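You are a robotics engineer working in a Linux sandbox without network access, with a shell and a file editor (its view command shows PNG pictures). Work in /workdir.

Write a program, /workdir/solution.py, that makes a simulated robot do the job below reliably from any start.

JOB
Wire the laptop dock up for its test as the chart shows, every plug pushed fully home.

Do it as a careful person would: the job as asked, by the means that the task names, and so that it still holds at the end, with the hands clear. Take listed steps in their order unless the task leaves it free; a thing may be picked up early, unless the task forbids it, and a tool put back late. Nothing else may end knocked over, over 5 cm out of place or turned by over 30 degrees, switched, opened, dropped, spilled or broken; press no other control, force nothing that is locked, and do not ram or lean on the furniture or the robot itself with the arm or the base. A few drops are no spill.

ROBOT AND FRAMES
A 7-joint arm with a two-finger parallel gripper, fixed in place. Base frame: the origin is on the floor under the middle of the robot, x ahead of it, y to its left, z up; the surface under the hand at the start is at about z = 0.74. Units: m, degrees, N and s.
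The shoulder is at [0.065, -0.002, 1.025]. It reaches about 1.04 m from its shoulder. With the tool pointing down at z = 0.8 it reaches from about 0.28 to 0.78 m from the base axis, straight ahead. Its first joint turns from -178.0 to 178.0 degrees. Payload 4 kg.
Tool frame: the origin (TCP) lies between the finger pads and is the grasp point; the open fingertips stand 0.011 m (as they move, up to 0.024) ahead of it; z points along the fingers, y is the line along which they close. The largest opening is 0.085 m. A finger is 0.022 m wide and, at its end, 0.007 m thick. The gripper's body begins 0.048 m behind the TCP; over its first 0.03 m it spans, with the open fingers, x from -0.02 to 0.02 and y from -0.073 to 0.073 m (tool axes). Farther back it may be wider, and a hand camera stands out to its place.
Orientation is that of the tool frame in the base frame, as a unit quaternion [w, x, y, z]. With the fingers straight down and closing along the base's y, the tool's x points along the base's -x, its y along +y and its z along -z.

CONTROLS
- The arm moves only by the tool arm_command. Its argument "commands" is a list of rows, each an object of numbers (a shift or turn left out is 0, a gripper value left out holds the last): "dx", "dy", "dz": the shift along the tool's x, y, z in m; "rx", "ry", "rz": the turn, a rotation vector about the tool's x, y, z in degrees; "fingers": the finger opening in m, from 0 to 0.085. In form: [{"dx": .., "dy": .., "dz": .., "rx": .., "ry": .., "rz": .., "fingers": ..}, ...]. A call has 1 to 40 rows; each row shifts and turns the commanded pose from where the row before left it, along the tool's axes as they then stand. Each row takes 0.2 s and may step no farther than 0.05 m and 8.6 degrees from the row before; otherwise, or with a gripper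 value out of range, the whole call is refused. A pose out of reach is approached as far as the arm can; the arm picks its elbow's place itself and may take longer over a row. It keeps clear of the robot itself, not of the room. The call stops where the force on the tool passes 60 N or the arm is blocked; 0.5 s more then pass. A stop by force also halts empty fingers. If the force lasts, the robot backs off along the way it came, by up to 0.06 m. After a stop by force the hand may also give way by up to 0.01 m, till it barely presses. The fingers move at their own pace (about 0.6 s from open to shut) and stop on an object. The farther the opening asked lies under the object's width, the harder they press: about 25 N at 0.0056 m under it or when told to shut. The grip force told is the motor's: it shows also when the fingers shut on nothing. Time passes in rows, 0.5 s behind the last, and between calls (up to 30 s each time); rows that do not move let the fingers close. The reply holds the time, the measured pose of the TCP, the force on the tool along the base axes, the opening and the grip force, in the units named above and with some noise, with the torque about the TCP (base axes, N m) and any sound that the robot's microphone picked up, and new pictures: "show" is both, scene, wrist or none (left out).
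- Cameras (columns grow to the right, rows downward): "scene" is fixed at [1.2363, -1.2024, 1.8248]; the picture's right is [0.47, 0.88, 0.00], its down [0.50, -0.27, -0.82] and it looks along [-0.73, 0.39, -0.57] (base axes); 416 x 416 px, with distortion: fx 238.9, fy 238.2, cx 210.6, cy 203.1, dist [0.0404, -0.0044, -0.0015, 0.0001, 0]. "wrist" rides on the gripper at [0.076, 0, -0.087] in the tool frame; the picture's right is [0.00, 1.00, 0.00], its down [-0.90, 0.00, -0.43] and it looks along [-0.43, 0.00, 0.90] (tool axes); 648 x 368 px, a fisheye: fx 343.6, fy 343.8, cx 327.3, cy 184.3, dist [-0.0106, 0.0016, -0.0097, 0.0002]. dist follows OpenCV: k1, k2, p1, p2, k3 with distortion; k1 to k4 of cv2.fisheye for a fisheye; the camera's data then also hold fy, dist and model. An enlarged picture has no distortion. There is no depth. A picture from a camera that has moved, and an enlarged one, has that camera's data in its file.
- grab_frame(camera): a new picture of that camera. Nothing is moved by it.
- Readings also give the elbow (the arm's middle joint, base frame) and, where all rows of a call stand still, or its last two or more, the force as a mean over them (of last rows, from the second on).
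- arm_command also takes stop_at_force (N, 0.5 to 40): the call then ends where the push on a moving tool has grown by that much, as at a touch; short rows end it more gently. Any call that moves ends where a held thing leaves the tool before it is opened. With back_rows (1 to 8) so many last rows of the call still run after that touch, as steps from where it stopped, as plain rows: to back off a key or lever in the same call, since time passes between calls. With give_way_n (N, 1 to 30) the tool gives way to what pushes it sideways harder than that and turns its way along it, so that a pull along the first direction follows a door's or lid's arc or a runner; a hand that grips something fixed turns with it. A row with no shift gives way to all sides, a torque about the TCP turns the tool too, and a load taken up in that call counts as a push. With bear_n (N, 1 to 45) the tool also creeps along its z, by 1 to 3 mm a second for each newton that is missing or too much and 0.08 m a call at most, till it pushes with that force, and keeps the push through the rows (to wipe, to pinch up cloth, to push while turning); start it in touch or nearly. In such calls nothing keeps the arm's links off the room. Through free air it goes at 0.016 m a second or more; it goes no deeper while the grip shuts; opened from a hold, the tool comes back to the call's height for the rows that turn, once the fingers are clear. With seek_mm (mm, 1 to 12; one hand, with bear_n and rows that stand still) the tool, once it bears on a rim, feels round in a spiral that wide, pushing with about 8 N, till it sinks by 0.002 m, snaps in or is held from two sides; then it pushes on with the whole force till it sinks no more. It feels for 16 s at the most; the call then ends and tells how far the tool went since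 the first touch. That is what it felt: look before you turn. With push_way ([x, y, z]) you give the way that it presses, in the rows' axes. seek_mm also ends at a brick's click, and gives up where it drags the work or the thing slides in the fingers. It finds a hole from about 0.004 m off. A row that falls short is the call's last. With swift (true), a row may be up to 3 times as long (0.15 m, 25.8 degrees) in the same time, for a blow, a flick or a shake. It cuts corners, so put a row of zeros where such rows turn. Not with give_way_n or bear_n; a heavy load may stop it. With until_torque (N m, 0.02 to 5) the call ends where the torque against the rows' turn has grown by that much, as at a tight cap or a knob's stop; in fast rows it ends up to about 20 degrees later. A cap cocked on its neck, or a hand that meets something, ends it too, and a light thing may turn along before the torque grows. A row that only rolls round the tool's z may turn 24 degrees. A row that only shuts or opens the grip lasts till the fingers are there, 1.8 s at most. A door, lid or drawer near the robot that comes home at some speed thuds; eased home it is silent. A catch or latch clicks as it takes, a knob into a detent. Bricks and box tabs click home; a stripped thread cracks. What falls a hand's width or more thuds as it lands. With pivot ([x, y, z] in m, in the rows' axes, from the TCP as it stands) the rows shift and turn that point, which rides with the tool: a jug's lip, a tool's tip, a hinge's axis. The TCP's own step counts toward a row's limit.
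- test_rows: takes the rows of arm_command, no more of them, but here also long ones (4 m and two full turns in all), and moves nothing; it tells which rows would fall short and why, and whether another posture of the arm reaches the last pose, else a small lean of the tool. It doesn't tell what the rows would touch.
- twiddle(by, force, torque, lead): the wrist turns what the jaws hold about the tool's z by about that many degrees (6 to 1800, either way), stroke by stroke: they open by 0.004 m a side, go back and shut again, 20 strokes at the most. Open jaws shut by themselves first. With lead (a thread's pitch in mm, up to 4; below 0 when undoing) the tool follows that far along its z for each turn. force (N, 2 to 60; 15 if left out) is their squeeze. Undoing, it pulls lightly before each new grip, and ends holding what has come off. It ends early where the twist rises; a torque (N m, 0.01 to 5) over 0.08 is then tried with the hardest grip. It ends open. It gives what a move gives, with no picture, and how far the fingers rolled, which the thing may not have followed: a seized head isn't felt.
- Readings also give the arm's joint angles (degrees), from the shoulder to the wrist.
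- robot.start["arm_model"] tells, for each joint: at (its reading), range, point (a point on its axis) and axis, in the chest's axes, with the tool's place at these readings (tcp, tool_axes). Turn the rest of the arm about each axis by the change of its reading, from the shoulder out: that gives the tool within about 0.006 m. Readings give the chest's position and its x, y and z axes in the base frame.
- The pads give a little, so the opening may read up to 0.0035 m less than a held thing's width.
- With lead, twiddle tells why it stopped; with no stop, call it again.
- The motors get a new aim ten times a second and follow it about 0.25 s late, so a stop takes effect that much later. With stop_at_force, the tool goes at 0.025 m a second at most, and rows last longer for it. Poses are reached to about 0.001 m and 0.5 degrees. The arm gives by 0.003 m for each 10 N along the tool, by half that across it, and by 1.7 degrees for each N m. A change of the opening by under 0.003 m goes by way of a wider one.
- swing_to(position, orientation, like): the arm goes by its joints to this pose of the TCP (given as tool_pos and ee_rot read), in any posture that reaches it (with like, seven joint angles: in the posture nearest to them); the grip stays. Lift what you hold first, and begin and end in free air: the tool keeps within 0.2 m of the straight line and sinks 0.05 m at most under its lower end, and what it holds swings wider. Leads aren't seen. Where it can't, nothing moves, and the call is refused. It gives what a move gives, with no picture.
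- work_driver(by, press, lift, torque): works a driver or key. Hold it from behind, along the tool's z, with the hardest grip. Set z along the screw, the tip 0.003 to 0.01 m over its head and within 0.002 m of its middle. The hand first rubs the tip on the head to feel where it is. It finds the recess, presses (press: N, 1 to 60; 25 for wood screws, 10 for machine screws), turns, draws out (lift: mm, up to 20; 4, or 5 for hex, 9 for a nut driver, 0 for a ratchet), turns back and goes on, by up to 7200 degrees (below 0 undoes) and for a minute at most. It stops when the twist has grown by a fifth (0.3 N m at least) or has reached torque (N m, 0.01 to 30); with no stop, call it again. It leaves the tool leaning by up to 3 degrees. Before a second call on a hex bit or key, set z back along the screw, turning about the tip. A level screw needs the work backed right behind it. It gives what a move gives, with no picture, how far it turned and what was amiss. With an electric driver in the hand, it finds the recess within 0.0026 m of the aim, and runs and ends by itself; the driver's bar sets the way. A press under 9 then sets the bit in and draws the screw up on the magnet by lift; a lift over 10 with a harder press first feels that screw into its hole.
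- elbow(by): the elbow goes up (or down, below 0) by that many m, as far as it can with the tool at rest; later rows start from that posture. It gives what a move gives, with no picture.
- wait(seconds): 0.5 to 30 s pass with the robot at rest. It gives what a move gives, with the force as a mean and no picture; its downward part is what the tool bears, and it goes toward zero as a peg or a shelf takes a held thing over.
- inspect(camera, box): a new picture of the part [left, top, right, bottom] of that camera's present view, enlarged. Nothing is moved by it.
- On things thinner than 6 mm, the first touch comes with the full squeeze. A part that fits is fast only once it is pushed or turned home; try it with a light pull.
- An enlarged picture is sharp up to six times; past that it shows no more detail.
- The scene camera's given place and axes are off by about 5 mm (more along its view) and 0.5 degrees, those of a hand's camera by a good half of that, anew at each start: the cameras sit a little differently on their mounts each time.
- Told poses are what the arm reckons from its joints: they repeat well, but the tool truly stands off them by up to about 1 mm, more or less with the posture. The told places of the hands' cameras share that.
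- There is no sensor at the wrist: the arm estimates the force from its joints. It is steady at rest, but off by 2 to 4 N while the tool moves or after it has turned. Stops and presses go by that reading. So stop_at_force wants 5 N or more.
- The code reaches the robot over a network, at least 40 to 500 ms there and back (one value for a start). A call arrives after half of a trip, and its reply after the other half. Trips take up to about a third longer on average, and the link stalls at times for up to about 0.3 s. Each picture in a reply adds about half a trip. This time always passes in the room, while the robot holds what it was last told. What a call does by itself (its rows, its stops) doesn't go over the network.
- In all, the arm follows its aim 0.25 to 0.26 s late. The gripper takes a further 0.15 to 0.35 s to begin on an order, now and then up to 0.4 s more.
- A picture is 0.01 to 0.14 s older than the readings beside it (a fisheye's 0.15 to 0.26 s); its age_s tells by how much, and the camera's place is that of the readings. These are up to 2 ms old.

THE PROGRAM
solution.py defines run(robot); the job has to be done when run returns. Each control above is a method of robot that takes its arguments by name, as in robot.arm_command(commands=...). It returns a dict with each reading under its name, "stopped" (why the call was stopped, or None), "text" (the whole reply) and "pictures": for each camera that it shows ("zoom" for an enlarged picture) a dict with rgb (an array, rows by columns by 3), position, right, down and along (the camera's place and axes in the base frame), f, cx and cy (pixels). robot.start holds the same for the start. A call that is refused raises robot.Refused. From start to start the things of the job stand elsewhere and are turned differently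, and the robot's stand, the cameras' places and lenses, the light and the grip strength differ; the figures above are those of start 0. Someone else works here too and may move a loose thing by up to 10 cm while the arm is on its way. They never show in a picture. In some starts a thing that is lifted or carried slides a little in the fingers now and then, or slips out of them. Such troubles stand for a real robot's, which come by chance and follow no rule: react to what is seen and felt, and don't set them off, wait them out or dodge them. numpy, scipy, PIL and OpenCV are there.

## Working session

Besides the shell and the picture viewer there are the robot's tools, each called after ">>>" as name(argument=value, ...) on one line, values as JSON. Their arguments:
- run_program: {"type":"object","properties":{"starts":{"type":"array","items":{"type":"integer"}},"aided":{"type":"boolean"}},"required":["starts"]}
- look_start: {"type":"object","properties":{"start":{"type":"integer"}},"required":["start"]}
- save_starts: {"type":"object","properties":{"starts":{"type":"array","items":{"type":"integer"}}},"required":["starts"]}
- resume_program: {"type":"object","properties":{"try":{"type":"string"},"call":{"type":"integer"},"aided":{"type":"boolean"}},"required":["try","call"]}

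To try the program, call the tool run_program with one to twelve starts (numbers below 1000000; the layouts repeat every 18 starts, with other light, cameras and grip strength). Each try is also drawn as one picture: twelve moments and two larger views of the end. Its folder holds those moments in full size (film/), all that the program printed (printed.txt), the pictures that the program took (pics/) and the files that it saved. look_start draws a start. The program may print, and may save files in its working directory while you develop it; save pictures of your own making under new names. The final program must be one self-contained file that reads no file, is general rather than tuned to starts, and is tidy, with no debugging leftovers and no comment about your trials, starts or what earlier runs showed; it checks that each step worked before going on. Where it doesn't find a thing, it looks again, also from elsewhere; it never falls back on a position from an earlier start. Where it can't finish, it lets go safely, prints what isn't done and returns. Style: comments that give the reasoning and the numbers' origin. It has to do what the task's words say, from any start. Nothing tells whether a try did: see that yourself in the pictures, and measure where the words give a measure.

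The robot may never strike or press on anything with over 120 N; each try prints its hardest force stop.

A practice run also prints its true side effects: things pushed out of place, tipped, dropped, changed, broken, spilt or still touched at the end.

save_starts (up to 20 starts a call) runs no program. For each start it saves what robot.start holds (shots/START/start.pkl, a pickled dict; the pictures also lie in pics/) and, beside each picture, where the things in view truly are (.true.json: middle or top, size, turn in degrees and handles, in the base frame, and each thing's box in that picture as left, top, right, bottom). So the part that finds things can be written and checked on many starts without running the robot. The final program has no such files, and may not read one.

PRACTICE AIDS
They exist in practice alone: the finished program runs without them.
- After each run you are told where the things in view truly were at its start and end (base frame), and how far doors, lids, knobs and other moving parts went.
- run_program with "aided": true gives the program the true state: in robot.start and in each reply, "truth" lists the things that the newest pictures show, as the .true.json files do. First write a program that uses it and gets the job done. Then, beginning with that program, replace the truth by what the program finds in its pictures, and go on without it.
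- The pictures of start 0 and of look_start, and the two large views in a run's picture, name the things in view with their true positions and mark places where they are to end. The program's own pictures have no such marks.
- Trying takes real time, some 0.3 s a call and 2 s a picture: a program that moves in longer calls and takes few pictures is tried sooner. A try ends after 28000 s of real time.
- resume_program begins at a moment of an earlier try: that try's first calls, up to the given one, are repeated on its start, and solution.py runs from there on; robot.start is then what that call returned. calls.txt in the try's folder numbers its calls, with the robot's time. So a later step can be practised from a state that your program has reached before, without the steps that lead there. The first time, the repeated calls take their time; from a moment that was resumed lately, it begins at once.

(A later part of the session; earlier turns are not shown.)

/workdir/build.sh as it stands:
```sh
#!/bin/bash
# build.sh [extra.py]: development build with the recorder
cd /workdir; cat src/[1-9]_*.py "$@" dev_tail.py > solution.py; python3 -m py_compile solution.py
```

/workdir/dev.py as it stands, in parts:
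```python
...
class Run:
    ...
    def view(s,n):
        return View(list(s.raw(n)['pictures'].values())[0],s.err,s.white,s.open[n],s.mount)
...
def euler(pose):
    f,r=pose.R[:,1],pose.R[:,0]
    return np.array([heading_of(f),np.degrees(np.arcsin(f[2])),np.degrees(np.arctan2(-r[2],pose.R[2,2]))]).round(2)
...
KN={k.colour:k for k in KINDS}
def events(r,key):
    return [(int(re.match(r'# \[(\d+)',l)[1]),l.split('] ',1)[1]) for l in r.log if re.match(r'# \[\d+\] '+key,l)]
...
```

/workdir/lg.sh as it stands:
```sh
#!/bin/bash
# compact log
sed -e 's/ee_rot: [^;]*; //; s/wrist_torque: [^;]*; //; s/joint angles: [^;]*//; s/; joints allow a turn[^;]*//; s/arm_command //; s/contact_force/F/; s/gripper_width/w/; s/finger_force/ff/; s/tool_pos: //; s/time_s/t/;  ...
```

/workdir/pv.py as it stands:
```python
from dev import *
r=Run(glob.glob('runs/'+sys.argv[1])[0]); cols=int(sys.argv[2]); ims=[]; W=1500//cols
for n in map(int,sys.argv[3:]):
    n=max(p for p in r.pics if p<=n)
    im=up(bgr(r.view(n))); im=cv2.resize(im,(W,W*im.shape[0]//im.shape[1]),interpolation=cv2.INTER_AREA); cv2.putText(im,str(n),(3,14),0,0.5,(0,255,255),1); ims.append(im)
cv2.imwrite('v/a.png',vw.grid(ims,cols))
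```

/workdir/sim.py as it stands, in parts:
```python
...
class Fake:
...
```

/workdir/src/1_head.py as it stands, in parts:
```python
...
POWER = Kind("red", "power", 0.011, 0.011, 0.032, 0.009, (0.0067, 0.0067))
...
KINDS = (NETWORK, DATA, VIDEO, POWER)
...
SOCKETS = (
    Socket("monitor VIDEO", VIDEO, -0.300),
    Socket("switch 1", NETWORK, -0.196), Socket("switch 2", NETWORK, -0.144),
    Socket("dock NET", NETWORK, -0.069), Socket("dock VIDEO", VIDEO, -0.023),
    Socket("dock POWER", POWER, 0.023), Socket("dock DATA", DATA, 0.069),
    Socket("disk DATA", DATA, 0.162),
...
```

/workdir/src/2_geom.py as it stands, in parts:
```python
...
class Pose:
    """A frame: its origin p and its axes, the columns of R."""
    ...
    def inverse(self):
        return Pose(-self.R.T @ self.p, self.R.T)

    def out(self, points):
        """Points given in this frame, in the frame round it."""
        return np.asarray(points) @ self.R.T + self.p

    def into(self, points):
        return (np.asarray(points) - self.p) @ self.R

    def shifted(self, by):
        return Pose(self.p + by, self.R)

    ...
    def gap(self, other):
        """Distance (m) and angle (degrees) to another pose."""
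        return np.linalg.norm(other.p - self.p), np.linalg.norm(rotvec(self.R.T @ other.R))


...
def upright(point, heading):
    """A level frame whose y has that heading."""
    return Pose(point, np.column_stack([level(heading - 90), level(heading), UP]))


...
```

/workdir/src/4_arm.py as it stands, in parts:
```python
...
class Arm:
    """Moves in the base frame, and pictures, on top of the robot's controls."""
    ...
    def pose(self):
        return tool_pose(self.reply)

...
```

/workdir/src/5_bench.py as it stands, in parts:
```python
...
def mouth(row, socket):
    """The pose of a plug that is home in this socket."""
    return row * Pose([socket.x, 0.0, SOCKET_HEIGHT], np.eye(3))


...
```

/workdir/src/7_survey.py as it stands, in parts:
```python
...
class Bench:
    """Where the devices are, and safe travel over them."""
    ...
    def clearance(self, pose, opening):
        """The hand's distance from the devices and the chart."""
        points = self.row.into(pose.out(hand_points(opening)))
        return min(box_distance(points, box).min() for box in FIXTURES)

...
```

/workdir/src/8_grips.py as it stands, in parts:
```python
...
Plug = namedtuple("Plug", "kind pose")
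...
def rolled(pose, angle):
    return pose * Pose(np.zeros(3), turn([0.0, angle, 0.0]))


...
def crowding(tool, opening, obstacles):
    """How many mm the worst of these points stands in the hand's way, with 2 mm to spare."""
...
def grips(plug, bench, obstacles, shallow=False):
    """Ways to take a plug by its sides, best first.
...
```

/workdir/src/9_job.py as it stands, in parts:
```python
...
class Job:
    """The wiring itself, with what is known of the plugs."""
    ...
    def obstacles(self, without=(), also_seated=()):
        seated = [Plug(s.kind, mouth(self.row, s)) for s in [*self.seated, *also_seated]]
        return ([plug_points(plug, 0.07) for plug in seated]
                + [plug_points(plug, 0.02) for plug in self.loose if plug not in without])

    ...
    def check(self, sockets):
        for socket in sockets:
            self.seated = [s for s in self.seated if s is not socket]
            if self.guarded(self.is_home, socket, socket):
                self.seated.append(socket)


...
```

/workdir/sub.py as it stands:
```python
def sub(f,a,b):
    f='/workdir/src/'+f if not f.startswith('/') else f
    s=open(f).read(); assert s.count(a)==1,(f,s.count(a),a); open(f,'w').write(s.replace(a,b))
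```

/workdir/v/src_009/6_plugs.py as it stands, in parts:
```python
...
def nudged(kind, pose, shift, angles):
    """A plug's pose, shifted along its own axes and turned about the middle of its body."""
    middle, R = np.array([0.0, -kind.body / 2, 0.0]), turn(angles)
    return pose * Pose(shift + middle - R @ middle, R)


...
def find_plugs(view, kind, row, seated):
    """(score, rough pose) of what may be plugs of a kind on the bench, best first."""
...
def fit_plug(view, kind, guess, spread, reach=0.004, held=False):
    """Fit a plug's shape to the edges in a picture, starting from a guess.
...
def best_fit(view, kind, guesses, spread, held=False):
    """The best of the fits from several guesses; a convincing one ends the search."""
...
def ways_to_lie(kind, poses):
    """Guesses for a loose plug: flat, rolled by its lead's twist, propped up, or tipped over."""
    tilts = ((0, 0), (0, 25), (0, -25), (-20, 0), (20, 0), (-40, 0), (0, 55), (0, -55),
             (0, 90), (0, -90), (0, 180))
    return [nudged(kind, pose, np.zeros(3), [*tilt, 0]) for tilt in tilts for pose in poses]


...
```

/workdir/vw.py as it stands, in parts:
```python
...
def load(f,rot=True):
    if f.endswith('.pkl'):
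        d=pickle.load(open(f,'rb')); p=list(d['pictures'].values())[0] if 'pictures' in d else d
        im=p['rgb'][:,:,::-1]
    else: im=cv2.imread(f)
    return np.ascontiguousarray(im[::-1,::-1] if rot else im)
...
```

```bash
cd /workdir && ./lg.sh runs/011_start30 220 | awk '/^30[0-9] /{f=1} /^33[5-9] /{f=0} f' | head -70; python3 pv.py 011_start30 3 306 322 326
```

```text
300 rows=5 {} :: t: 748.3; [0.5704, 0.1081, 0.8534]; F: [0.0, -0.3, -1.9]; w: 0.01; ff: 0.0; 
301 rows=8 {} :: t: 750.9; [0.6152, 0.1517, 0.9077]; F: [-1.2, 0.4, -0.4]; w: 0.0852; ff: 0.1; 
302 inspect rows=0 {'camera': 'wrist', 'box': [261, 59, 385, 183]} :: 4.91 times
# [302] seat disk DATA [ 0.3506  3.4863 -0.0482] 0.0 0.4737
303 rows=8 {} :: t: 754.5; [0.5506, 0.0904, 0.9521]; F: [-0.1, -0.4, -1.1]; mean force: [-0.49, -0.49, -0.33]; w: 0.0852; ff: 0.2; 
304 grab_frame rows=0 {'camera': 'wrist'} :: taken
# [304] loose [('blue', 3.16, [0.172, -0.032], -17)]
# [304] options [('disk DATA', 3.0)]
305 rows=9 {} :: t: 759.2; [0.5774, 0.1103, 0.8393]; F: [-0.1, -0.5, -0.4]; w: 0.0248; ff: 0.1; 
306 inspect rows=0 {'camera': 'wrist', 'box': [233, 77, 409, 253]} :: 3.47 times
# [306] close blue [0.5984 0.1233 0.7442] [ 0.1667 -0.0458  0.0043] [  1.7117  12.1046 -15.2956] 0.9646 1.0
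307 rows=1 {} :: t: 762.6; [0.577, 0.1116, 0.8409]; F: [-1.2, -2.3, -0.5]; w: 0.0268; ff: 0.1; 
# [307] leads [22. 26. 28. 30. 32. 34.] 0.0 0.0 True
# [307] grip [0.5815 0.1137 0.7711] -0.5 0.0268 [-0.0165  0.      0.0261] 4.0785
308 rows=17 {'stop_at_force': 10} :: t: 767.1; [0.5809, 0.1133, 0.771]; F: [-0.1, 0.8, 0.0]; mean force: [-0.05, 0.76, -0.4]; w: 0.0268; ff: 0.1; 
309 rows=3 {} :: t: 769.2; [0.581, 0.1147, 0.7743]; F: [-1.9, 4.3, 4.7]; mean force: [-1.3, 2.88, 3.74]; w: 0.0; ff: 18.1; 
310 rows=3 {} :: t: 771.7; [0.5811, 0.1145, 0.7743]; F: [1.2, 1.7, -0.5]; mean force: [1.01, 2.19, -0.32]; w: 0.0388; ff: 0.1; 
# [310] TROUBLE disk DATA the fingers did not shut on the plug alone
311 rows=3 {} :: t: 773.7; [0.5811, 0.1145, 0.7744]; F: [1.3, 1.6, -0.4]; mean force: [1.48, 1.76, -0.28]; w: 0.048; ff: 0.0; 
312 rows=5 {} :: t: 775.7; [0.5784, 0.1119, 0.8211]; F: [0.9, 3.4, -0.7]; w: 0.048; ff: 0.0; 
313 rows=9 {} :: t: 778.7; [0.6147, 0.1516, 0.9079]; F: [-0.1, 2.0, -0.7]; w: 0.0848; ff: 0.1; 
314 inspect rows=0 {'camera': 'wrist', 'box': [260, 59, 384, 183]} :: 4.91 times
# [314] seat disk DATA [ 0.2316  3.5465 -0.0309] 0.0 0.4474
315 rows=8 {} :: t: 782.6; [0.5507, 0.0905, 0.9521]; F: [1.1, 3.7, -0.7]; mean force: [0.27, 3.11, -0.6]; w: 0.0848; ff: 0.1; 
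316 grab_frame rows=0 {'camera': 'wrist'} :: taken
# [316] loose [('blue', 3.16, [0.176, -0.031], -18)]
# [316] options [('disk DATA', 4.5)]
317 rows=10 {} :: t: 787.4; [0.5697, 0.1023, 0.8357]; F: [0.6, 0.8, -0.3]; w: 0.0256; ff: 0.0; 
318 inspect rows=0 {'camera': 'wrist', 'box': [232, 78, 410, 256]} :: 3.43 times
# [318] close blue [0.6021 0.1211 0.7444] [ 0.1707 -0.0447  0.0046] [  1.5009  10.9874 -15.5866] 0.8839 1.0
319 rows=1 {} :: t: 790.9; [0.5699, 0.1021, 0.8369]; F: [0.2, 1.1, -1.6]; w: 0.0272; ff: 0.1; 
# [319] leads [16. 18. 20. 24. 26. 28. 30. 32. 34.] 0.0 0.0 True
# [319] grip [0.5824 0.1101 0.7685] 0.0 0.0266 [-0.0161  0.      0.0264] 11.9925
320 rows=17 {'stop_at_force': 10} :: t: 795.3; [0.5827, 0.1102, 0.7686]; F: [0.6, 1.5, 1.2]; mean force: [0.39, 1.3, 1.35]; w: 0.0272; ff: 0.1; 
321 rows=3 {} :: t: 797.4; [0.5828, 0.1103, 0.7691]; F: [0.0, 1.8, 1.7]; mean force: [-0.06, 1.68, 1.33]; w: 0.0164; ff: 27.7; 
322 rows=7 {} :: t: 799.8; [0.5724, 0.1042, 0.8229]; F: [0.6, -0.4, 1.5]; w: 0.0164; ff: 27.6; 
323 rows=3 {} :: t: 801.6; [0.5754, 0.1122, 0.8237]; F: [0.4, 0.9, 1.4]; w: 0.0164; ff: 27.4; 
324 rows=5 {} :: t: 803.5; [0.5784, 0.1152, 0.804]; F: [1.0, 0.5, -0.7]; mean force: [0.63, 0.44, -0.41]; w: 0.0164; ff: 28.0; 
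325 inspect rows=0 {'camera': 'wrist', 'box': [242, 183, 396, 337]} :: 3.83 times
# [325] hold blue [-0.1765 -1.0903 -1.0254] [-0.4976  0.0736 -0.0553] 0.8438 1.0
# [325] socket [-0.2357  0.      0.4777]
326 rows=4 {} :: t: 806.3; [0.5903, 0.1278, 0.8047]; F: [-1.4, 2.0, 0.4]; w: 0.0164; ff: 28.1; 
327 rows=11 {'stop_at_force': 30} :: t: 809.5; [0.5959, 0.1327, 0.8056]; F: [-5.7, -6.2, 4.3]; mean force: [-5.78, -6.41, 4.2]; w: 0.0164; ff: 27.6; 
# [327] push 0.009 [0.66   3.5013 0.1089] [-0.4429  8.6198 -4.2   ] 
328 rows=8 {'stop_at_force': 30} :: t: 812.1; [0.5998, 0.1367, 0.8055]; F: [-13.1, -8.9, 5.0]; mean force: [-12.92, -8.91, 4.83]; w: 0.0164; ff: 27.4; ; heard: snap
# [328] push 0.017 [ 0.5462  8.953  -0.1054] [ 2.8402 15.4353 -4.83  ] snap
329 rows=3 {} :: t: 813.8; [0.5997, 0.1368, 0.8056]; F: [-2.4, -1.1, -1.5]; w: 0.0164; ff: 28.3; 
330 rows=3 {} :: t: 815.8; [0.5998, 0.1368, 0.8052]; F: [-0.2, 0.3, -1.1]; mean force: [-0.8, -0.06, -1.14]; w: 0.0252; ff: 0.1; 
331 rows=5 {} :: t: 817.7; [0.5928, 0.1301, 0.8542]; F: [-1.2, -0.7, -0.7]; w: 0.0252; ff: 0.0; 
332 rows=8 {} :: t: 820.4; [0.6152, 0.151, 0.9075]; F: [-0.8, 0.1, -2.1]; w: 0.0852; ff: 0.0; 
333 inspect rows=0 {'camera': 'wrist', 'box': [262, 59, 386, 183]} :: 4.91 times
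# [333] seat disk DATA [ 0.3328  0.2673 -0.2511] 0.9483 1.0
334 rows=23 {} :: t: 827.1; [0.2883, 0.4787, 0.908]; F: [0.0, 1.0, -1.2]; w: 0.0852; ff: 0.1; 
```

View /workdir/v/a.png

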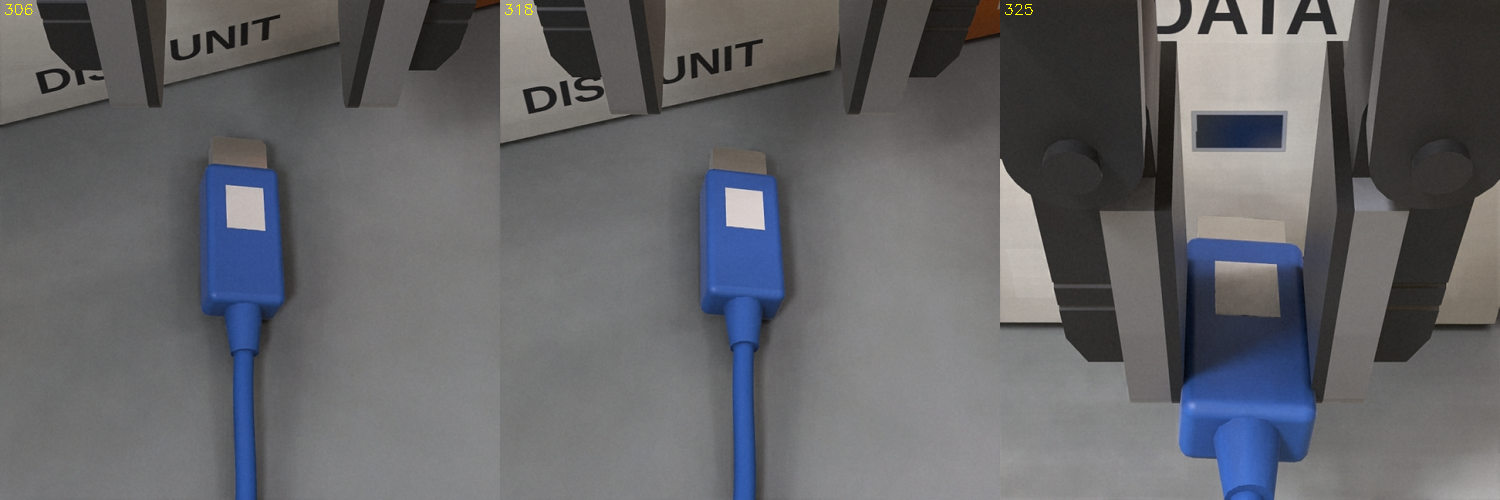

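```bash
cd /workdir && sed -i "s#g='src/8_grips.py'; j='src/9_job.py'; p='src/6_plugs.py'#g='/workdir/src/8_grips.py'; j='/workdir/src/9_job.py'#" e9.py && python3 e9.py && cat > t20.py <<'E'
from dev import *
import time
r=Run('runs/011_start21')
seats=[mouth(r.row,s) for s in SOCKETS if s.name not in('dock POWER','switch 1','supply 12 V')]
ims=[]
for n in (348,350,360,362,374,376,383):
    v=r.view(n); kind=POWER; t=time.time()
    starts=[p for _,p in find_plugs(v,kind,r.row,seats)[:2]]
    starts+=[p.shifted(s*(v.pose.p-p.p)) for p in starts[:1] for s in (0.07,0.14)]
    if not starts: print(n,'none'); continue
    f=best_fit(v,kind,ways_to_lie(kind,starts),(4,4,4,6,10,10))
    print(n,r.row.into(f.pose.p),euler(r.row.inverse()*f.pose),f.body,f.label,time.time()-t)
E
python3 t20.py; cat sim.py
```

```text
348 [ 0.0254 -0.0084  0.0439] [92.75 17.29  3.19] 0.7383177570093458 1.0 2.360121011734009
350 [ 0.0218 -0.008   0.0411] [86.01 15.32 -1.54] 0.7314814814814815 1.0 1.8737640380859375
360 [ 0.0246 -0.008   0.0422] [93.12 15.82  2.26] 0.7870370370370371 1.0 2.3385226726531982
362 [ 0.0271 -0.0056  0.0308] [87.3  16.28  0.72] 0.9905660377358491 0.9411764705882353 0.8838019371032715
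374 [ 0.0185 -0.0055  0.0308] [90.98 18.21 -3.63] 0.9433962264150944 0.5 2.1458675861358643
376 [ 0.0216 -0.0082  0.0417] [85.81 15.07 -1.66] 0.7009345794392523 1.0 1.7577273845672607
383 [ 0.0244 -0.0066  0.0231] [104.4    1.04  -6.48] 0.4444444444444444 0.9411764705882353 1.7614996433258057
# kinematic dry run of the travel logic with a stand-in robot
from dev import *
QUIET[0]=True
class Fake:
    class Refused(Exception): pass
    def __init__(s,start):
        s.start=start; s.K=Kinematics(start); s.j=np.array(start['joint angles']); s.aim=tool_pose(start); s.swings=0; s.worst=90; s.w=0.085; s.rows=0
    def rep(s):
        x,y,z,w=Rotation.from_matrix(s.aim.R).as_quat()
        return {'tool_pos':s.aim.p,'ee_rot':[w,x,y,z],'joint angles':s.j,'gripper_width':s.w,'stopped':None,'text':''}
    def arm_command(s,commands,**k):
        for c in commands:
            s.aim=s.aim*Pose([c['dx'],c['dy'],c['dz']],turn([c['rx'],c['ry'],c['rz']])); s.j=s.K.follow(s.j,s.aim); s.rows+=1
        s.worst=min(s.worst,s.K.room(s.j,[s.aim])); return s.rep()
    def swing_to(s,position,orientation,like):
        s.aim=tool_pose({'tool_pos':position,'ee_rot':orientation}); s.j=s.K.follow(like,s.aim); s.swings+=1; return s.rep()
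if __name__=='__main__':
  seen=set()
  for d in sorted(glob.glob('runs/00[89]*'))+['runs/010_start32']:
    r=Run(d); key=tuple((r.row.p[:2]/0.025).round())
    if key in seen: continue
    seen.add(key)
    f=Fake(r.start); arm=Arm(f); b=Bench(arm); b.row=r.row; o=[]
    sh=arm.kinematics.shoulder
    for bearing in (75,45): arm.swing(Pose(sh*[1,1,0]+0.38*level(bearing)+(BENCH_Z+0.37)*UP,tool_axes(bearing,15)))
    def t(name,fn,*a,**k):
        try: fn(*a,**k)
        except Trouble as e: o.append(name)
    t('m',b.go_look,r.row.out([0,0,SOCKET_HEIGHT]),0.29,(0,),(32,24,16))
    for x, skews, leans in ((0.0, (0,), (42, 34, 26, 18)), (0.0, (0,), (0, 8)),(0.19, (35, 20, 0), (24, 32)), (0.0, (35, 20), (24, 16)),(0.0, (-35, -20), (24, 16)), (-0.19, (-25, -10, 0), (24, 16))):
        t(f'c{x}{skews}',b.go_look,r.row.out([x,0,SOCKET_HEIGHT]),0.24,skews,leans,back=3)
    t('chart',b.go_look,r.row.out([0,0.18,0.21]),0.42,(0,),(50,40,30),back=8)
    for x,y in ((0.16,-0.11),(-0.16,-0.11),(-0.3,-0.08),(0,-0.08),(0.3,-0.08)): t(f'o{x}',b.look_down,r.row.out([x,y,0]),0.31)
    for s in SOCKETS: t('s'+s.name,b.look_down,body_middle(s.kind,mouth(r.row,s)),0.22)
    t('end',b.look_down,r.row.out([0,-0.06,0]),0.36)
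    bad=[]
    for s in (SOCKETS[0],SOCKETS[2],SOCKETS[5],SOCKETS[9]):
        for y,h in product((-0.04,-0.17),(-50,0,30,60)):
            p=Plug(s.kind,upright(r.row.out([s.x,y,0.005]),b.heading+h)); g=grips(p,b,[])[0]
            if not b.reachable(backed(g.tool,0.07),g.tool,mouth(r.row,s)*g.hold.inverse()): bad.append((s.x,y,h))
    print(d,r.row.p[:2].round(2),round(b.heading),'swings',f.swings,'worst',round(f.worst,1),o,bad,flush=True)
```

```bash
cd /workdir && cat > t20.py <<'E'
from dev import *
import time
r=Run('runs/011_start21')
seats=[mouth(r.row,s) for s in SOCKETS if s.name not in('dock POWER','switch 1','supply 12 V')]
for shares,sp in (((),(30,30,30)),((0.1,),(15,15,15)),((0.1,),(30,30,30))):
  print(shares,sp)
  for n in (346,348,350,360,362,374,376,383):
    v=r.view(n); kind=POWER; t=time.time()
    starts=[p for _,p in find_plugs(v,kind,r.row,seats)[:2]]
    starts+=[p.shifted(s*(v.pose.p-p.p)) for p in starts[:1] for s in shares]
    if not starts: print(n,'none'); continue
    f=best_fit(v,kind,ways_to_lie(kind,starts),(*sp,6,10,10))
    print(n,r.row.into(f.pose.p),euler(r.row.inverse()*f.pose),round(f.body,2),round(f.label,2),round(time.time()-t,1))
E
python3 t20.py
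```

```text
() (30, 30, 30)
346 [ 0.0195 -0.0467  0.0337] [-102.17   22.38    7.71] 0.47 0.45 0.7
348 [ 0.0202 -0.006   0.034 ] [91.57 17.14 -0.32] 0.98 1.0 0.7
350 [ 0.0256 -0.0062  0.0325] [87.51 15.75  0.18] 0.96 1.0 0.5
360 [ 0.0206 -0.0059  0.0337] [91.36 17.08 -0.35] 0.99 1.0 0.7
362 [ 0.0262 -0.006   0.0324] [87.4  16.52  0.08] 0.98 1.0 0.5
374 [ 0.02   -0.0058  0.0334] [91.85 16.59 -0.51] 0.95 1.0 0.7
376 [ 0.0253 -0.0062  0.0333] [88.15 17.1  -0.13] 0.95 1.0 0.5
383 [ 0.0243 -0.0006  0.0099] [106.08  22.32  -7.79] 0.73 0.5 0.7
(0.1,) (15, 15, 15)
346 [ 0.0189 -0.0619  0.0074] [-93.52  -2.62 -55.46] 0.3 0.68 1.3
348 [ 0.0197 -0.0058  0.0331] [91.71 16.87 -0.63] 0.97 1.0 0.9
350 [ 0.0259 -0.0061  0.0317] [87.48 15.67  0.52] 0.97 1.0 0.7
360 [ 0.0198 -0.0055  0.0321] [91.58 16.69 -1.84] 0.98 1.0 0.8
362 [ 0.0265 -0.0058  0.0318] [87.3  16.33  0.31] 0.99 0.97 0.6
374 [ 0.0196 -0.0057  0.0328] [91.88 16.54 -0.76] 0.95 1.0 0.8
376 [ 0.0261 -0.006   0.0316] [87.52 15.74  0.58] 0.99 1.0 0.7
383 [ 0.024  -0.0063  0.0296] [105.69  19.4   -8.  ] 0.65 0.85 1.2
(0.1,) (30, 30, 30)
346 [ 0.0177 -0.0714  0.0147] [-93.66  -1.02 -57.49] 0.3 0.65 1.2
348 [ 0.0202 -0.006   0.034 ] [91.57 17.14 -0.32] 0.98 1.0 0.9
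350 [ 0.0256 -0.0062  0.0325] [87.51 15.75  0.18] 0.96 1.0 0.7
360 [ 0.0206 -0.0059  0.0337] [91.36 17.08 -0.35] 0.99 1.0 0.8
362 [ 0.0262 -0.006   0.0324] [87.4  16.52  0.08] 0.98 1.0 0.6
374 [ 0.02   -0.0058  0.0334] [91.85 16.59 -0.51] 0.95 1.0 0.8
376 [ 0.0253 -0.0062  0.0333] [88.15 17.1  -0.13] 0.95 1.0 0.7
383 [ 0.0241 -0.0042  0.0225] [105.75  20.56  -5.84] 0.64 0.62 1.3
```

```bash
cd /workdir && cat > t21.py <<'E'
from dev import *
from multiprocessing import Pool
def f(d):
    r=Run(d); out=[]
    for n,l in events(r,'seat')[:8]:
        s=next(s for s in SOCKETS if l.startswith('seat '+s.name)); v=r.view(n); t=mouth(r.row,s)
        ft=fit_plug(v,s.kind,t,(30,30,30,6,10,10))
        if ft.body>0.7: out.append((s.kind.colour,np.linalg.norm(ft.pose.p-v.pose.p)/np.linalg.norm(t.p-v.pose.p)))
    return out
R=sum(Pool(6).map(f,sorted(glob.glob('runs/009*'))),[])
for c in KN:
    a=np.array([x for k,x in R if k==c]); print(c,len(a),a.mean(),a.std())
E
OMP_NUM_THREADS=1 python3 t21.py; nproc
```

```text
yellow 24 1.0095146147799257 0.0017150238478014874
blue 24 1.0086958560651165 0.0013343304128598317
black 24 1.00177448863565 0.001993654037309558
red 23 1.010800875398246 0.0021416269005054217
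2
```

```bash
cd /workdir && grep -H "] close" runs/0{08,09,10,11}*/log.txt | awk '{m=($NF<$(NF-1))?$NF:$(NF-1); if (m<0.75) print}' | cut -c6-170 | grep -v "011_start21.*red"; grep -H "] close" runs/0{08,09,10,11}*/log.txt | wc -l
```

```text
008_start0/log.txt:# [140] close blue [0.4111 0.5529 0.7456] [ 0.1883 -0.0527  0.0054] [ -0.7774  -2.0297 -26.2518] 0.7598 0.7105
008_start0/log.txt:# [173] close black [-0.0561  0.4994  0.7451] [-0.2751 -0.1069  0.0049] [ -0.2818  -0.081  -11.2153] 0.6504 0.9091
008_start17/log.txt:# [76] close yellow [0.3493 0.3538 0.747 ] [-0.1192 -0.0564  0.0074] [ 0.5217  3.7791 -5.3348] 0.4854 0.1711
008_start18/log.txt:# [213] close red [0.2246 0.5535 0.745 ] [ 0.0027 -0.0519  0.0044] [  0.2722  -1.0298 -24.7783] 0.7311 0.8382
008_start18/log.txt:# [244] close black [0.2526 0.4593 0.7457] [ 0.0268 -0.1434  0.0064] [ -3.0657   3.6307 -41.7983] 0.7206 0.8977
008_start9/log.txt:# [135] close yellow [0.4517 0.3036 0.7468] [-0.0645 -0.068   0.0069] [  2.9412  10.5978 -26.0701] 0.6748 0.9605
009_start13/log.txt:# [56] close yellow [0.3645 0.4846 0.7459] [-0.1464 -0.0528  0.0061] [ 0.9739 -7.079  16.1591] 0.73 1.0
009_start4/log.txt:# [212] close red [0.3821 0.3593 0.7421] [-0.0397 -0.1291  0.004 ] [-0.0438  0.6711 33.8701] 0.9231 0.6765
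009_start4/log.txt:# [223] close red [0.3822 0.3579 0.743 ] [-0.0384 -0.1299  0.0049] [-0.0961 -0.0564 34.9359] 0.8868 0.7059
009_start4/log.txt:# [234] close red [0.3806 0.358  0.7426] [-0.0392 -0.1308  0.0045] [-0.0191 -0.0751 36.3069] 0.8942 0.6471
009_start4/log.txt:# [245] close red [0.3801 0.3588 0.7416] [-0.0401 -0.1305  0.0033] [ 0.2623  1.1982 36.351 ] 0.8942 0.6471
009_start4/log.txt:# [256] close red [0.3794 0.3561 0.7431] [-0.0388 -0.133   0.005 ] [ 0.9989 -2.6948 36.058 ] 0.8868 0.7059
009_start4/log.txt:# [267] close red [0.3802 0.3563 0.7431] [-0.0381 -0.1321  0.0051] [-0.0973 -0.2538 37.4245] 0.8942 0.6765
009_start4/log.txt:# [278] close red [0.3797 0.3531 0.7368] [-0.0367 -0.134   0.0041] [-18.6389  -6.4661  37.4296] 0.7835 0.7059
009_start4/log.txt:# [340] close black [0.4703 0.4228 0.7453] [-0.0238 -0.023   0.0073] [  3.8446 -16.4438  26.2204] 0.6186 1.0
009_start4/log.txt:# [351] close black [0.4865 0.408  0.7443] [-0.009  -0.0236  0.0066] [-1.0962 -9.2142  0.1436] 0.7632 0.6591
011_start30/log.txt:# [44] close yellow [0.3791 0.3147 0.7458] [-0.1122 -0.0608  0.0058] [ 0.5189  0.6267 33.7391] 0.6 1.0
011_start30/log.txt:# [91] close blue [0.4595 0.1272 0.7337] [ 0.0717 -0.1378  0.0044] [-40.9838   1.6073   6.1881] 0.3265 0.45
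011_start30/log.txt:# [93] close blue [0.4544 0.1204 0.746 ] [ 0.0715 -0.1182  0.0056] [ 125.8333   -3.9569 -127.8514] 0.113 0.45
011_start30/log.txt:# [95] close blue [0.4628 0.129  0.743 ] [ 0.0713 -0.1381  0.0038] [-2.6975 60.4957 -0.2944] 0.1176 0.45
011_start30/log.txt:# [105] close black [0.333  0.2577 0.7497] [-0.1165 -0.1382  0.0096] [ -26.9272 -177.6518   -1.8564] 0.0917 0.45
011_start30/log.txt:# [107] close black [0.3286 0.2559 0.7453] [-0.1179 -0.1426  0.0056] [ -7.8308 -55.6484 -13.9205] 0.0 0.45
011_start30/log.txt:# [109] close black [0.3286 0.2559 0.7453] [-0.1179 -0.1426  0.0056] [  6.8921  53.6724 -14.3587] 0.0 0.45
011_start30/log.txt:# [140] close yellow [0.3801 0.3568 0.7463] [-0.1463 -0.0323  0.0065] [  1.0628 -13.5705   9.707 ] 0.72 1.0
011_start30/log.txt:# [179] close red [0.3879 0.1326 0.7442] [ 0.0199 -0.1879  0.0044] [-0.2324  0.9177 16.1973] 0.6729 1.0
011_start30/log.txt:# [236] close yellow [0.3788 0.3565 0.7462] [-0.1468 -0.0334  0.0064] [  1.1957 -13.8099  10.8273] 0.7129 1.0
388
```

```bash
cd /workdir && cat > e10.py <<'E'
from sub import sub
j='9_job.py'
sub(j,'''            if aside:  # it may also hang from a socket or across a lead, up to 4 cm over the bench
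                starts += [pose.shifted(share * (view.pose.p - pose.p))
                           for pose in starts[1:2] for share in (0.07, 0.14)]
            fit = best_fit(view, kind, ways_to_lie(kind, starts), (4, 4, 4, 6, 10, 10))
''','''            off = 30 if aside else 4  # it may not lie on the bench, but hang from a socket or a lead
            fit = best_fit(view, kind, ways_to_lie(kind, starts), (off, off, off, 6, 10, 10))
''')
E
python3 e10.py
cat > mkresume.py <<'E'
# python3 mkresume.py RUN -> resume.py (development only)
import sys,pickle
s=pickle.load(open(f'runs/{sys.argv[1]}/c000.pkl','rb'))
open('resume.py','w').write(f'''

_MODEL = {s["arm_model"]!r}
_plain_run, _wire = run, Job.wire
def _w(self):
    self.check(sorted(self.wanted, key=lambda s: s.x)); self.ROUNDS = 10; _wire(self)
Job.wire = _w
def run(robot):
    robot.start.setdefault("arm_model", _MODEL)
    robot.start["pictures"] = robot.grab_frame(camera="wrist")["pictures"]
    _pickle.dump(robot.start, open("c000.pkl", "wb"))
    _plain_run(robot)
''')
E
python3 mkresume.py 011_start28 && ./build.sh resume.py && head -c 600 resume.py; grep -nE "^ *(16[3-9]|17[0-6]|37[4-9]|38[0-2])\b" runs/011_start28/calls.txt | cut -c1-120;  ./lg.sh runs/011_start28 120 | grep -E "^(16[3-9]|17[0-6]|37[4-9]|38[0-2]) "
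```

```text
_MODEL = {'at': [-24.78, 30.92, -62.9, 79.06, 27.32, 86.19, 143.49], 'range': [[-175.0, 175.0], [-126.0, 126.0], [-175.0, 175.0], [2.0, 145.0], [-175.0, 175.0], [-117.0, 117.0], [-175.0, 175.0]], 'point': [[0.06, 0.0, -0.1284], [0.0577, -0.0049, 0.0], [0.1532, -0.056, 0.1805], [0.2482, -0.0966, 0.3639], [0.4124, 0.0314, 0.3528], [0.4974, 0.0943, 0.3457], [0.4972, 0.0943, 0.1782]], 'axis': [[0.0, 0.0, 1.0], [0.4191, 0.9079, 0.0], [-0.4666, 0.2154, -0.8579], [-0.5024, 0.7337, 0.4575], [-0.8032, -0.5919, 0.0671], [-0.5933, 0.805, -0.0004], [0.0002, 0.0007, 1.0]], 'slides': [False, False, False,163:163 316.3 s arm_command
164:164 320.0 s swing_to
165:165 323.6 s swing_to
166:166 327.7 s swing_to
167:167 331.1 s swing_to
168:168 333.3 s arm_command
169:169 333.4 s inspect
170:170 335.9 s arm_command
171:171 339.9 s arm_command
172:172 341.5 s arm_command
173:173 343.2 s arm_command
174:174 344.6 s arm_command
175:175 346.2 s arm_command
176:176 349.1 s arm_command
374:374 775.4 s arm_command
375:375 777.0 s arm_command
376:376 778.7 s arm_command
377:377 780.9 s arm_command
378:378 781.0 s inspect
379:379 784.4 s arm_command
380:380 784.5 s grab_frame
381:381 789.1 s arm_command
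382:382 789.2 s inspect
163 rows=2 {} :: t: 316.3; [0.3018, 0.4355, 0.9999]; F: [-0.1, 0.7, -0.2]; w: 0.0849; ff: 0.0; 
164 swing_to rows=0 {} :: t: 320.0; [0.3784, 0.3507, 0.9996]; F: [-5.7, -0.8, -2.4]; w: 0.0849; ff: 0.1; 
165 swing_to rows=0 {} :: t: 323.6; [0.4547, 0.2656, 1.0003]; F: [-7.5, -2.3, -4.2]; w: 0.0849; ff: 0.1; 
166 swing_to rows=0 {} :: t: 327.7; [0.5306, 0.1805, 1.0004]; F: [-6.6, -2.9, -3.6]; w: 0.0849; ff: 0.0; 
167 swing_to rows=0 {} :: t: 331.1; [0.607, 0.0956, 0.9998]; F: [-6.0, -1.5, -2.6]; w: 0.0849; ff: 0.2; 
168 rows=8 {} :: t: 333.3; [0.6066, 0.0963, 0.8359]; F: [-5.9, -2.9, -2.1]; w: 0.0204; ff: 0.1; 
169 inspect rows=0 {'camera': 'wrist', 'box': [238, 87, 410, 259]} :: 3.58 times
170 rows=2 {} :: t: 335.9; [0.6052, 0.0971, 0.8375]; F: [-6.7, -1.8, -2.5]; w: 0.0243; ff: 0.0; 
171 rows=17 {'stop_at_force': 10} :: t: 339.9; [0.6153, 0.1089, 0.7688]; F: [2.7, 0.2, 0.5]; mean force: [2.21, 0.19, 0.
172 rows=3 {} :: t: 341.5; [0.6153, 0.1089, 0.7689]; F: [2.6, 0.5, 0.7]; mean force: [2.5, 0.58, 0.56]; w: 0.0153; ff: 2
173 rows=3 {} :: t: 343.2; [0.6153, 0.1089, 0.7689]; F: [2.4, 0.5, 0.6]; mean force: [2.48, 0.44, 0.66]; w: 0.036; ff: 0
174 rows=3 {} :: t: 344.6; [0.6153, 0.1089, 0.7689]; F: [2.4, 0.3, 0.6]; mean force: [2.35, 0.41, 0.53]; w: 0.0453; ff: 
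175 rows=5 {} :: t: 346.2; [0.6083, 0.1007, 0.8182]; F: [2.0, 0.7, -0.2]; w: 0.0453; ff: 0.1; 
176 rows=11 {} :: t: 349.1; [0.7237, 0.1828, 0.9073]; F: [2.4, 1.4, 0.1]; w: 0.0852; ff: 0.1; 
374 rows=5 {} :: t: 775.4; [0.6876, 0.1469, 0.8035]; F: [0.6, 2.2, 2.0]; mean force: [0.85, 1.96, 1.81]; w: 0.0; ff: 22.
375 rows=3 {} :: t: 777.0; [0.6876, 0.1469, 0.8036]; F: [0.7, 1.9, 1.7]; mean force: [0.73, 2.08, 1.83]; w: 0.0099; ff: 
376 rows=5 {} :: t: 778.7; [0.68, 0.1393, 0.8528]; F: [0.6, 1.2, 0.4]; w: 0.0099; ff: 0.1; 
377 rows=8 {} :: t: 780.9; [0.7245, 0.1836, 0.9071]; F: [1.5, 0.8, 0.6]; w: 0.0849; ff: 0.1; 
378 inspect rows=0 {'camera': 'wrist', 'box': [264, 66, 386, 188]} :: 5.04 times
379 rows=12 {} :: t: 784.4; [0.5511, 0.2314, 0.9523]; F: [2.7, 0.4, 0.9]; mean force: [1.96, 0.49, 1.05]; w: 0.0849; ff:
380 grab_frame rows=0 {'camera': 'wrist'} :: taken
381 rows=14 {} :: t: 789.1; [0.655, 0.1842, 0.8397]; F: [-0.8, 1.3, -0.2]; w: 0.0201; ff: 0.1; 
382 inspect rows=0 {'camera': 'wrist', 'box': [239, 86, 409, 256]} :: 3.62 times
```

```bash
cd /workdir && cat > t22.py <<'E'
from dev import *
import sim,time
old={}
for f in sorted(glob.glob('v/src_011/[1-9]_*.py')): exec(open(f).read(),old)
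r=Run('runs/011_start28'); arm=Arm(sim.Fake(r.start)); b=Bench(arm); b.row=r.row
rng=np.random.default_rng(0); worst=0
for i in range(60):
    k=KINDS[i%4]; p=nudged(k,upright(r.row.out([rng.uniform(-.3,.3),rng.uniform(-.15,-.07),0.007]),b.heading+rng.uniform(-50,50)),np.zeros(3),[rng.normal()*5,rng.choice([0,20,80,170]),0])
    g=grips(Plug(k,p),b,[])[0]; o=old['grips'](Plug(k,p),b,[])[0]
    worst=max(worst,g.tool.gap(o.tool)[0]*1000,g.tool.gap(o.tool)[1],g.hold.gap(o.hold)[0]*1000,g.hold.gap(o.hold)[1],abs(g.opening-o.opening)*1000,abs(g.cost-o.cost))
print('worst diff',worst)
for x in (-0.3,0,0.3):
  print('x',x)
  for y in (-0.02,-0.03,-0.04,-0.05,-0.06,-0.07,-0.08):
    o=[]
    for h in range(0,181,15):
        p=upright(r.row.out([x,y,0.0055]),b.heading+h)*Pose([0,0.016,0],np.eye(3))
        gs=grips(Plug(POWER,p),b,[]); o.append('%5.1f'%gs[0].cost if gs else '    -')
    print(y,*o)
job=Job(arm,b,[s for s in SOCKETS if s.name not in('switch 1','supply 12 V')])
for s in job.wanted:
    job.seated=[t for t in job.wanted if t is not s]; o=[]
    for roll in (-40,-30,-20,0,20,30,40):
        p=nudged(s.kind,upright(r.row.out([0,-0.1,0.008]),b.heading),np.zeros(3),[0,roll,0]); g=grips(Plug(s.kind,p),b,[])[0]
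        hold=rolled(g.hold,g.askew); tool=mouth(r.row,s)*hold.inverse(); w=breadth(s.kind,hold)
        o.append('%.1f/%.0f'%(crowding(tool,w,job.obstacles()),1000*b.clearance(tool,w)))
    print(s.name,o)
E
python3 t22.py
```

```text
worst diff 4.864402780277236e-11
x -0.3
-0.02   0.0   1.1   2.9   6.2   9.2     -     -     -     -     -     -     -     -
-0.03   0.0   0.0   1.1   2.9   6.9     -     -     -     -     -     -     -     -
-0.04   0.0   0.0   0.0   1.1   4.5   7.5     -     -     -     -     -     -     -
-0.05   0.0   0.0   0.0   0.0   0.5   4.0   7.0     -     -     -     -     -     -
-0.06   0.0   0.0   0.0   0.0   0.0   4.0   5.5     -   4.0   4.0   8.0  11.0     -
-0.07   0.0   0.0   0.0   0.0   0.0   0.0   4.0   4.0   4.0   4.0   4.0   4.0   4.0
-0.08   0.0   0.0   0.0   0.0   0.0   0.0   0.0   2.0   2.0   0.0   4.0   4.0   4.0
x 0
-0.02   0.0   1.1   2.9   6.2   9.2     -     -     -     -     -     -     -   4.0
-0.03   0.0   0.0   1.1   2.9   6.9     -     -     -     -     -     -   4.0   4.0
-0.04   0.0   0.0   0.0   1.1   4.5   7.5     -     -     -     -   4.0   4.0   2.0
-0.05   0.0   0.0   0.0   0.0   0.5   4.0   7.0     -     -   4.0   4.0   2.0   0.0
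-0.06   0.0   0.0   0.0   0.0   0.0   4.0   5.5     -   4.0   4.0   4.0   0.0   0.0
-0.07   0.0   0.0   0.0   0.0   0.0   0.0   4.0   4.0   4.0   4.0   0.0   0.0   0.0
-0.08   0.0   0.0   0.0   0.0   0.0   0.0   0.0   2.0   2.0   0.0   0.0   0.0   0.0
x 0.3
-0.02   0.0   1.1   2.9   5.9   9.2     -     -     -     -     -     -     -   4.0
-0.03   0.0   0.0   1.1   2.9   6.9     -     -     -     -     -     -   4.0   4.0
-0.04   0.0   0.0   0.0   1.1   2.9   6.9     -     -     -     -     -   4.0   4.0
-0.05   0.0   0.0   0.0   0.5   2.1   5.5   8.2     -     -     -   4.0   4.0   4.0
-0.06   0.0   0.0   0.0   0.0   1.1   4.5   6.9     -     -   4.0   4.0   4.0   4.0
-0.07   0.0   0.0   0.0   0.0   0.0   1.1   4.5   7.5   4.0   4.0   4.0   4.0   4.0
-0.08   0.0   0.0   0.0   0.0   0.0   0.0   0.0   2.0   2.0   4.0   4.0   4.0   4.0
dock NET ['11.1/4', '9.3/4', '4.9/4', '0.0/5', '0.0/4', '0.0/4', '4.5/4']
switch 2 ['4.5/4', '0.0/4', '0.0/4', '0.0/5', '0.0/4', '0.0/4', '0.0/4']
dock DATA ['0.8/5', '0.0/5', '0.0/5', '0.0/5', '1.1/5', '5.1/5', '9.9/5']
disk DATA ['0.0/0', '0.0/5', '0.0/5', '0.0/5', '0.0/5', '0.0/5', '0.8/5']
dock VIDEO ['11.7/4', '7.1/5', '3.1/5', '0.0/5', '5.3/5', '9.3/5', '11.1/4']
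monitor VIDEO ['0.0/4', '0.0/5', '0.0/5', '0.0/5', '0.0/5', '0.0/5', '0.0/4']
dock POWER ['9.9/4', '5.1/4', '1.1/4', '0.0/5', '3.1/4', '7.1/4', '11.7/4']
supply 19 V ['0.0/4', '0.0/4', '0.0/4', '0.0/4', '0.0/4', '0.0/4', '0.0/4']
```

>>> resume_program(try="011_start28", call=167, aided=true)

```text
start 28: the program ran to its end; ended at 394 s after 30 calls; force stops 0; side effects: none; picture: runs/012_start28/film.png
truly, at the start (base frame, m): yellow network lead middle [0.28, 0.381, 0.743]; yellow network plug middle [0.307, 0.454, 0.746], turned -49.0 degrees; yellow network plug middle [0.357, 0.398, 0.746], turned -48.0 degrees; black video lead middle [0.217, 0.369, 0.737]; black video plug middle [0.193, 0.54, 0.745], turned -46.0 degrees; black video plug middle [0.387, 0.342, 0.745], turned -46.0 degrees; blue data lead middle [0.495, 0.203, 0.743]; blue data plug middle [0.526, 0.28, 0.745], turned -56.0 degrees; blue data plug middle [0.578, 0.203, 0.745], turned -56.0 degrees; red power lead middle [0.444, 0.121, 0.732]; red power plug middle [0.391, 0.292, 0.746], turned -39.0 degrees; red power plug middle [0.621, 0.111, 0.745], turned -38.0 degrees; blue banded hard disk middle [0.718, -0.049, 0.796], turned -45.0 degrees; red banded hard disk middle [0.747, -0.078, 0.796], turned -45.0 degrees; yellow banded hard disk middle [0.777, -0.108, 0.796], turned -45.0 degrees; grooved wall middle [0.698, -0.172, 0.771], turned -45.0 degrees
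truly, at the end (base frame, m): black video lead middle [0.207, 0.448, 0.742]
Stopped: the dock and its devices were not found.
Not done: all plugs
```

```bash
cd /workdir && ./lg.sh runs/012_start28 200
```

```text
1 grab_frame rows=0 {'camera': 'wrist'} :: taken
2 swing_to rows=0 {} :: t: 334.1; [0.5613, 0.0955, 1.0275]; F: [-7.2, -2.0, -4.3]; w: 0.0849; ff: 0.0; 
3 swing_to rows=0 {} :: t: 338.8; [0.516, 0.0947, 1.0546]; F: [-7.6, -2.2, -3.8]; w: 0.0849; ff: 0.1; 
4 swing_to rows=0 {} :: t: 342.3; [0.4704, 0.0941, 1.0828]; F: [-5.1, -2.0, -2.2]; w: 0.0849; ff: 0.1; 
5 swing_to rows=0 {} :: t: 345.6; [0.4246, 0.0931, 1.1099]; F: [-1.8, -0.9, -2.8]; w: 0.0849; ff: 0.0; 
6 grab_frame rows=0 {'camera': 'wrist'} :: taken
7 rows=15 {} :: t: 349.5; [0.4145, 0.2979, 0.9043]; F: [0.2, 0.7, -0.6]; mean force: [0.01, 1.0, -1.01]; w: 0.0849; ff: 0.1; 
8 grab_frame rows=0 {'camera': 'wrist'} :: taken
# [8] match_row 0.2056 [0.5369 0.3723 0.746 ]
9 rows=4 {} :: t: 352.7; [0.4142, 0.2972, 1.0005]; F: [0.2, -0.6, -0.8]; w: 0.0849; ff: 0.1; 
10 swing_to rows=0 {} :: t: 355.3; [0.3265, 0.2643, 1.11]; F: [-0.9, 0.0, -0.8]; w: 0.0849; ff: 0.0; 
11 grab_frame rows=0 {'camera': 'wrist'} :: taken
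12 rows=13 {} :: t: 358.8; [0.4096, 0.3082, 0.9047]; F: [-0.1, -0.7, -0.2]; mean force: [0.33, -0.29, -1.17]; w: 0.0849; ff: 0.0; 
13 grab_frame rows=0 {'camera': 'wrist'} :: taken
# [13] match_row 0.2386 [0.4462 0.4082 0.732 ]
14 rows=4 {} :: t: 362.2; [0.4092, 0.3081, 0.9997]; F: [-0.7, -0.5, -1.4]; w: 0.0849; ff: 0.0; 
15 swing_to rows=0 {} :: t: 364.9; [0.1556, 0.3625, 1.1102]; F: [-1.0, 0.7, -0.9]; w: 0.0849; ff: 0.2; 
16 grab_frame rows=0 {'camera': 'wrist'} :: taken
17 swing_to rows=0 {} :: t: 369.6; [0.4253, -0.1036, 1.1101]; F: [-3.7, 0.2, -1.0]; w: 0.0849; ff: 0.1; 
18 grab_frame rows=0 {'camera': 'wrist'} :: taken
19 swing_to rows=0 {} :: t: 371.9; [0.3264, -0.2732, 1.1099]; F: [-5.5, -2.6, -1.6]; w: 0.0849; ff: 0.1; 
20 grab_frame rows=0 {'camera': 'wrist'} :: taken
21 swing_to rows=0 {} :: t: 374.4; [0.1559, -0.3719, 1.11]; F: [-5.5, -1.8, -2.6]; w: 0.0849; ff: 0.0; 
22 grab_frame rows=0 {'camera': 'wrist'} :: taken
23 swing_to rows=0 {} :: t: 376.5; [-0.0411, -0.3714, 1.1103]; F: [-7.0, -1.8, -2.7]; w: 0.0849; ff: 0.0; 
24 grab_frame rows=0 {'camera': 'wrist'} :: taken
25 swing_to rows=0 {} :: t: 379.5; [-0.0836, -0.3463, 1.1103]; F: [-7.0, -2.0, -3.6]; w: 0.0849; ff: 0.1; 
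26 swing_to rows=0 {} :: t: 384.4; [-0.1266, -0.3225, 1.1101]; F: [-4.7, -1.5, -1.8]; w: 0.0849; ff: 0.0; 
27 swing_to rows=0 {} :: t: 389.1; [-0.1683, -0.2978, 1.1105]; F: [-2.0, 0.7, -0.6]; w: 0.0849; ff: 0.1; 
28 swing_to rows=0 {} :: t: 392.5; [-0.2108, -0.2735, 1.1101]; F: [0.5, 1.3, 1.6]; w: 0.0849; ff: 0.0; 
29 grab_frame rows=0 {'camera': 'wrist'} :: taken
30 rows=1 {} :: t: 393.6; [-0.2108, -0.2735, 1.1101]; F: [-0.3, 1.0, 1.4]; mean force: [-0.23, 1.39, 1.3]; w: 0.0849; ff: 0.0; 
# [30] real seconds 72.0951 cpu 5.0439
```

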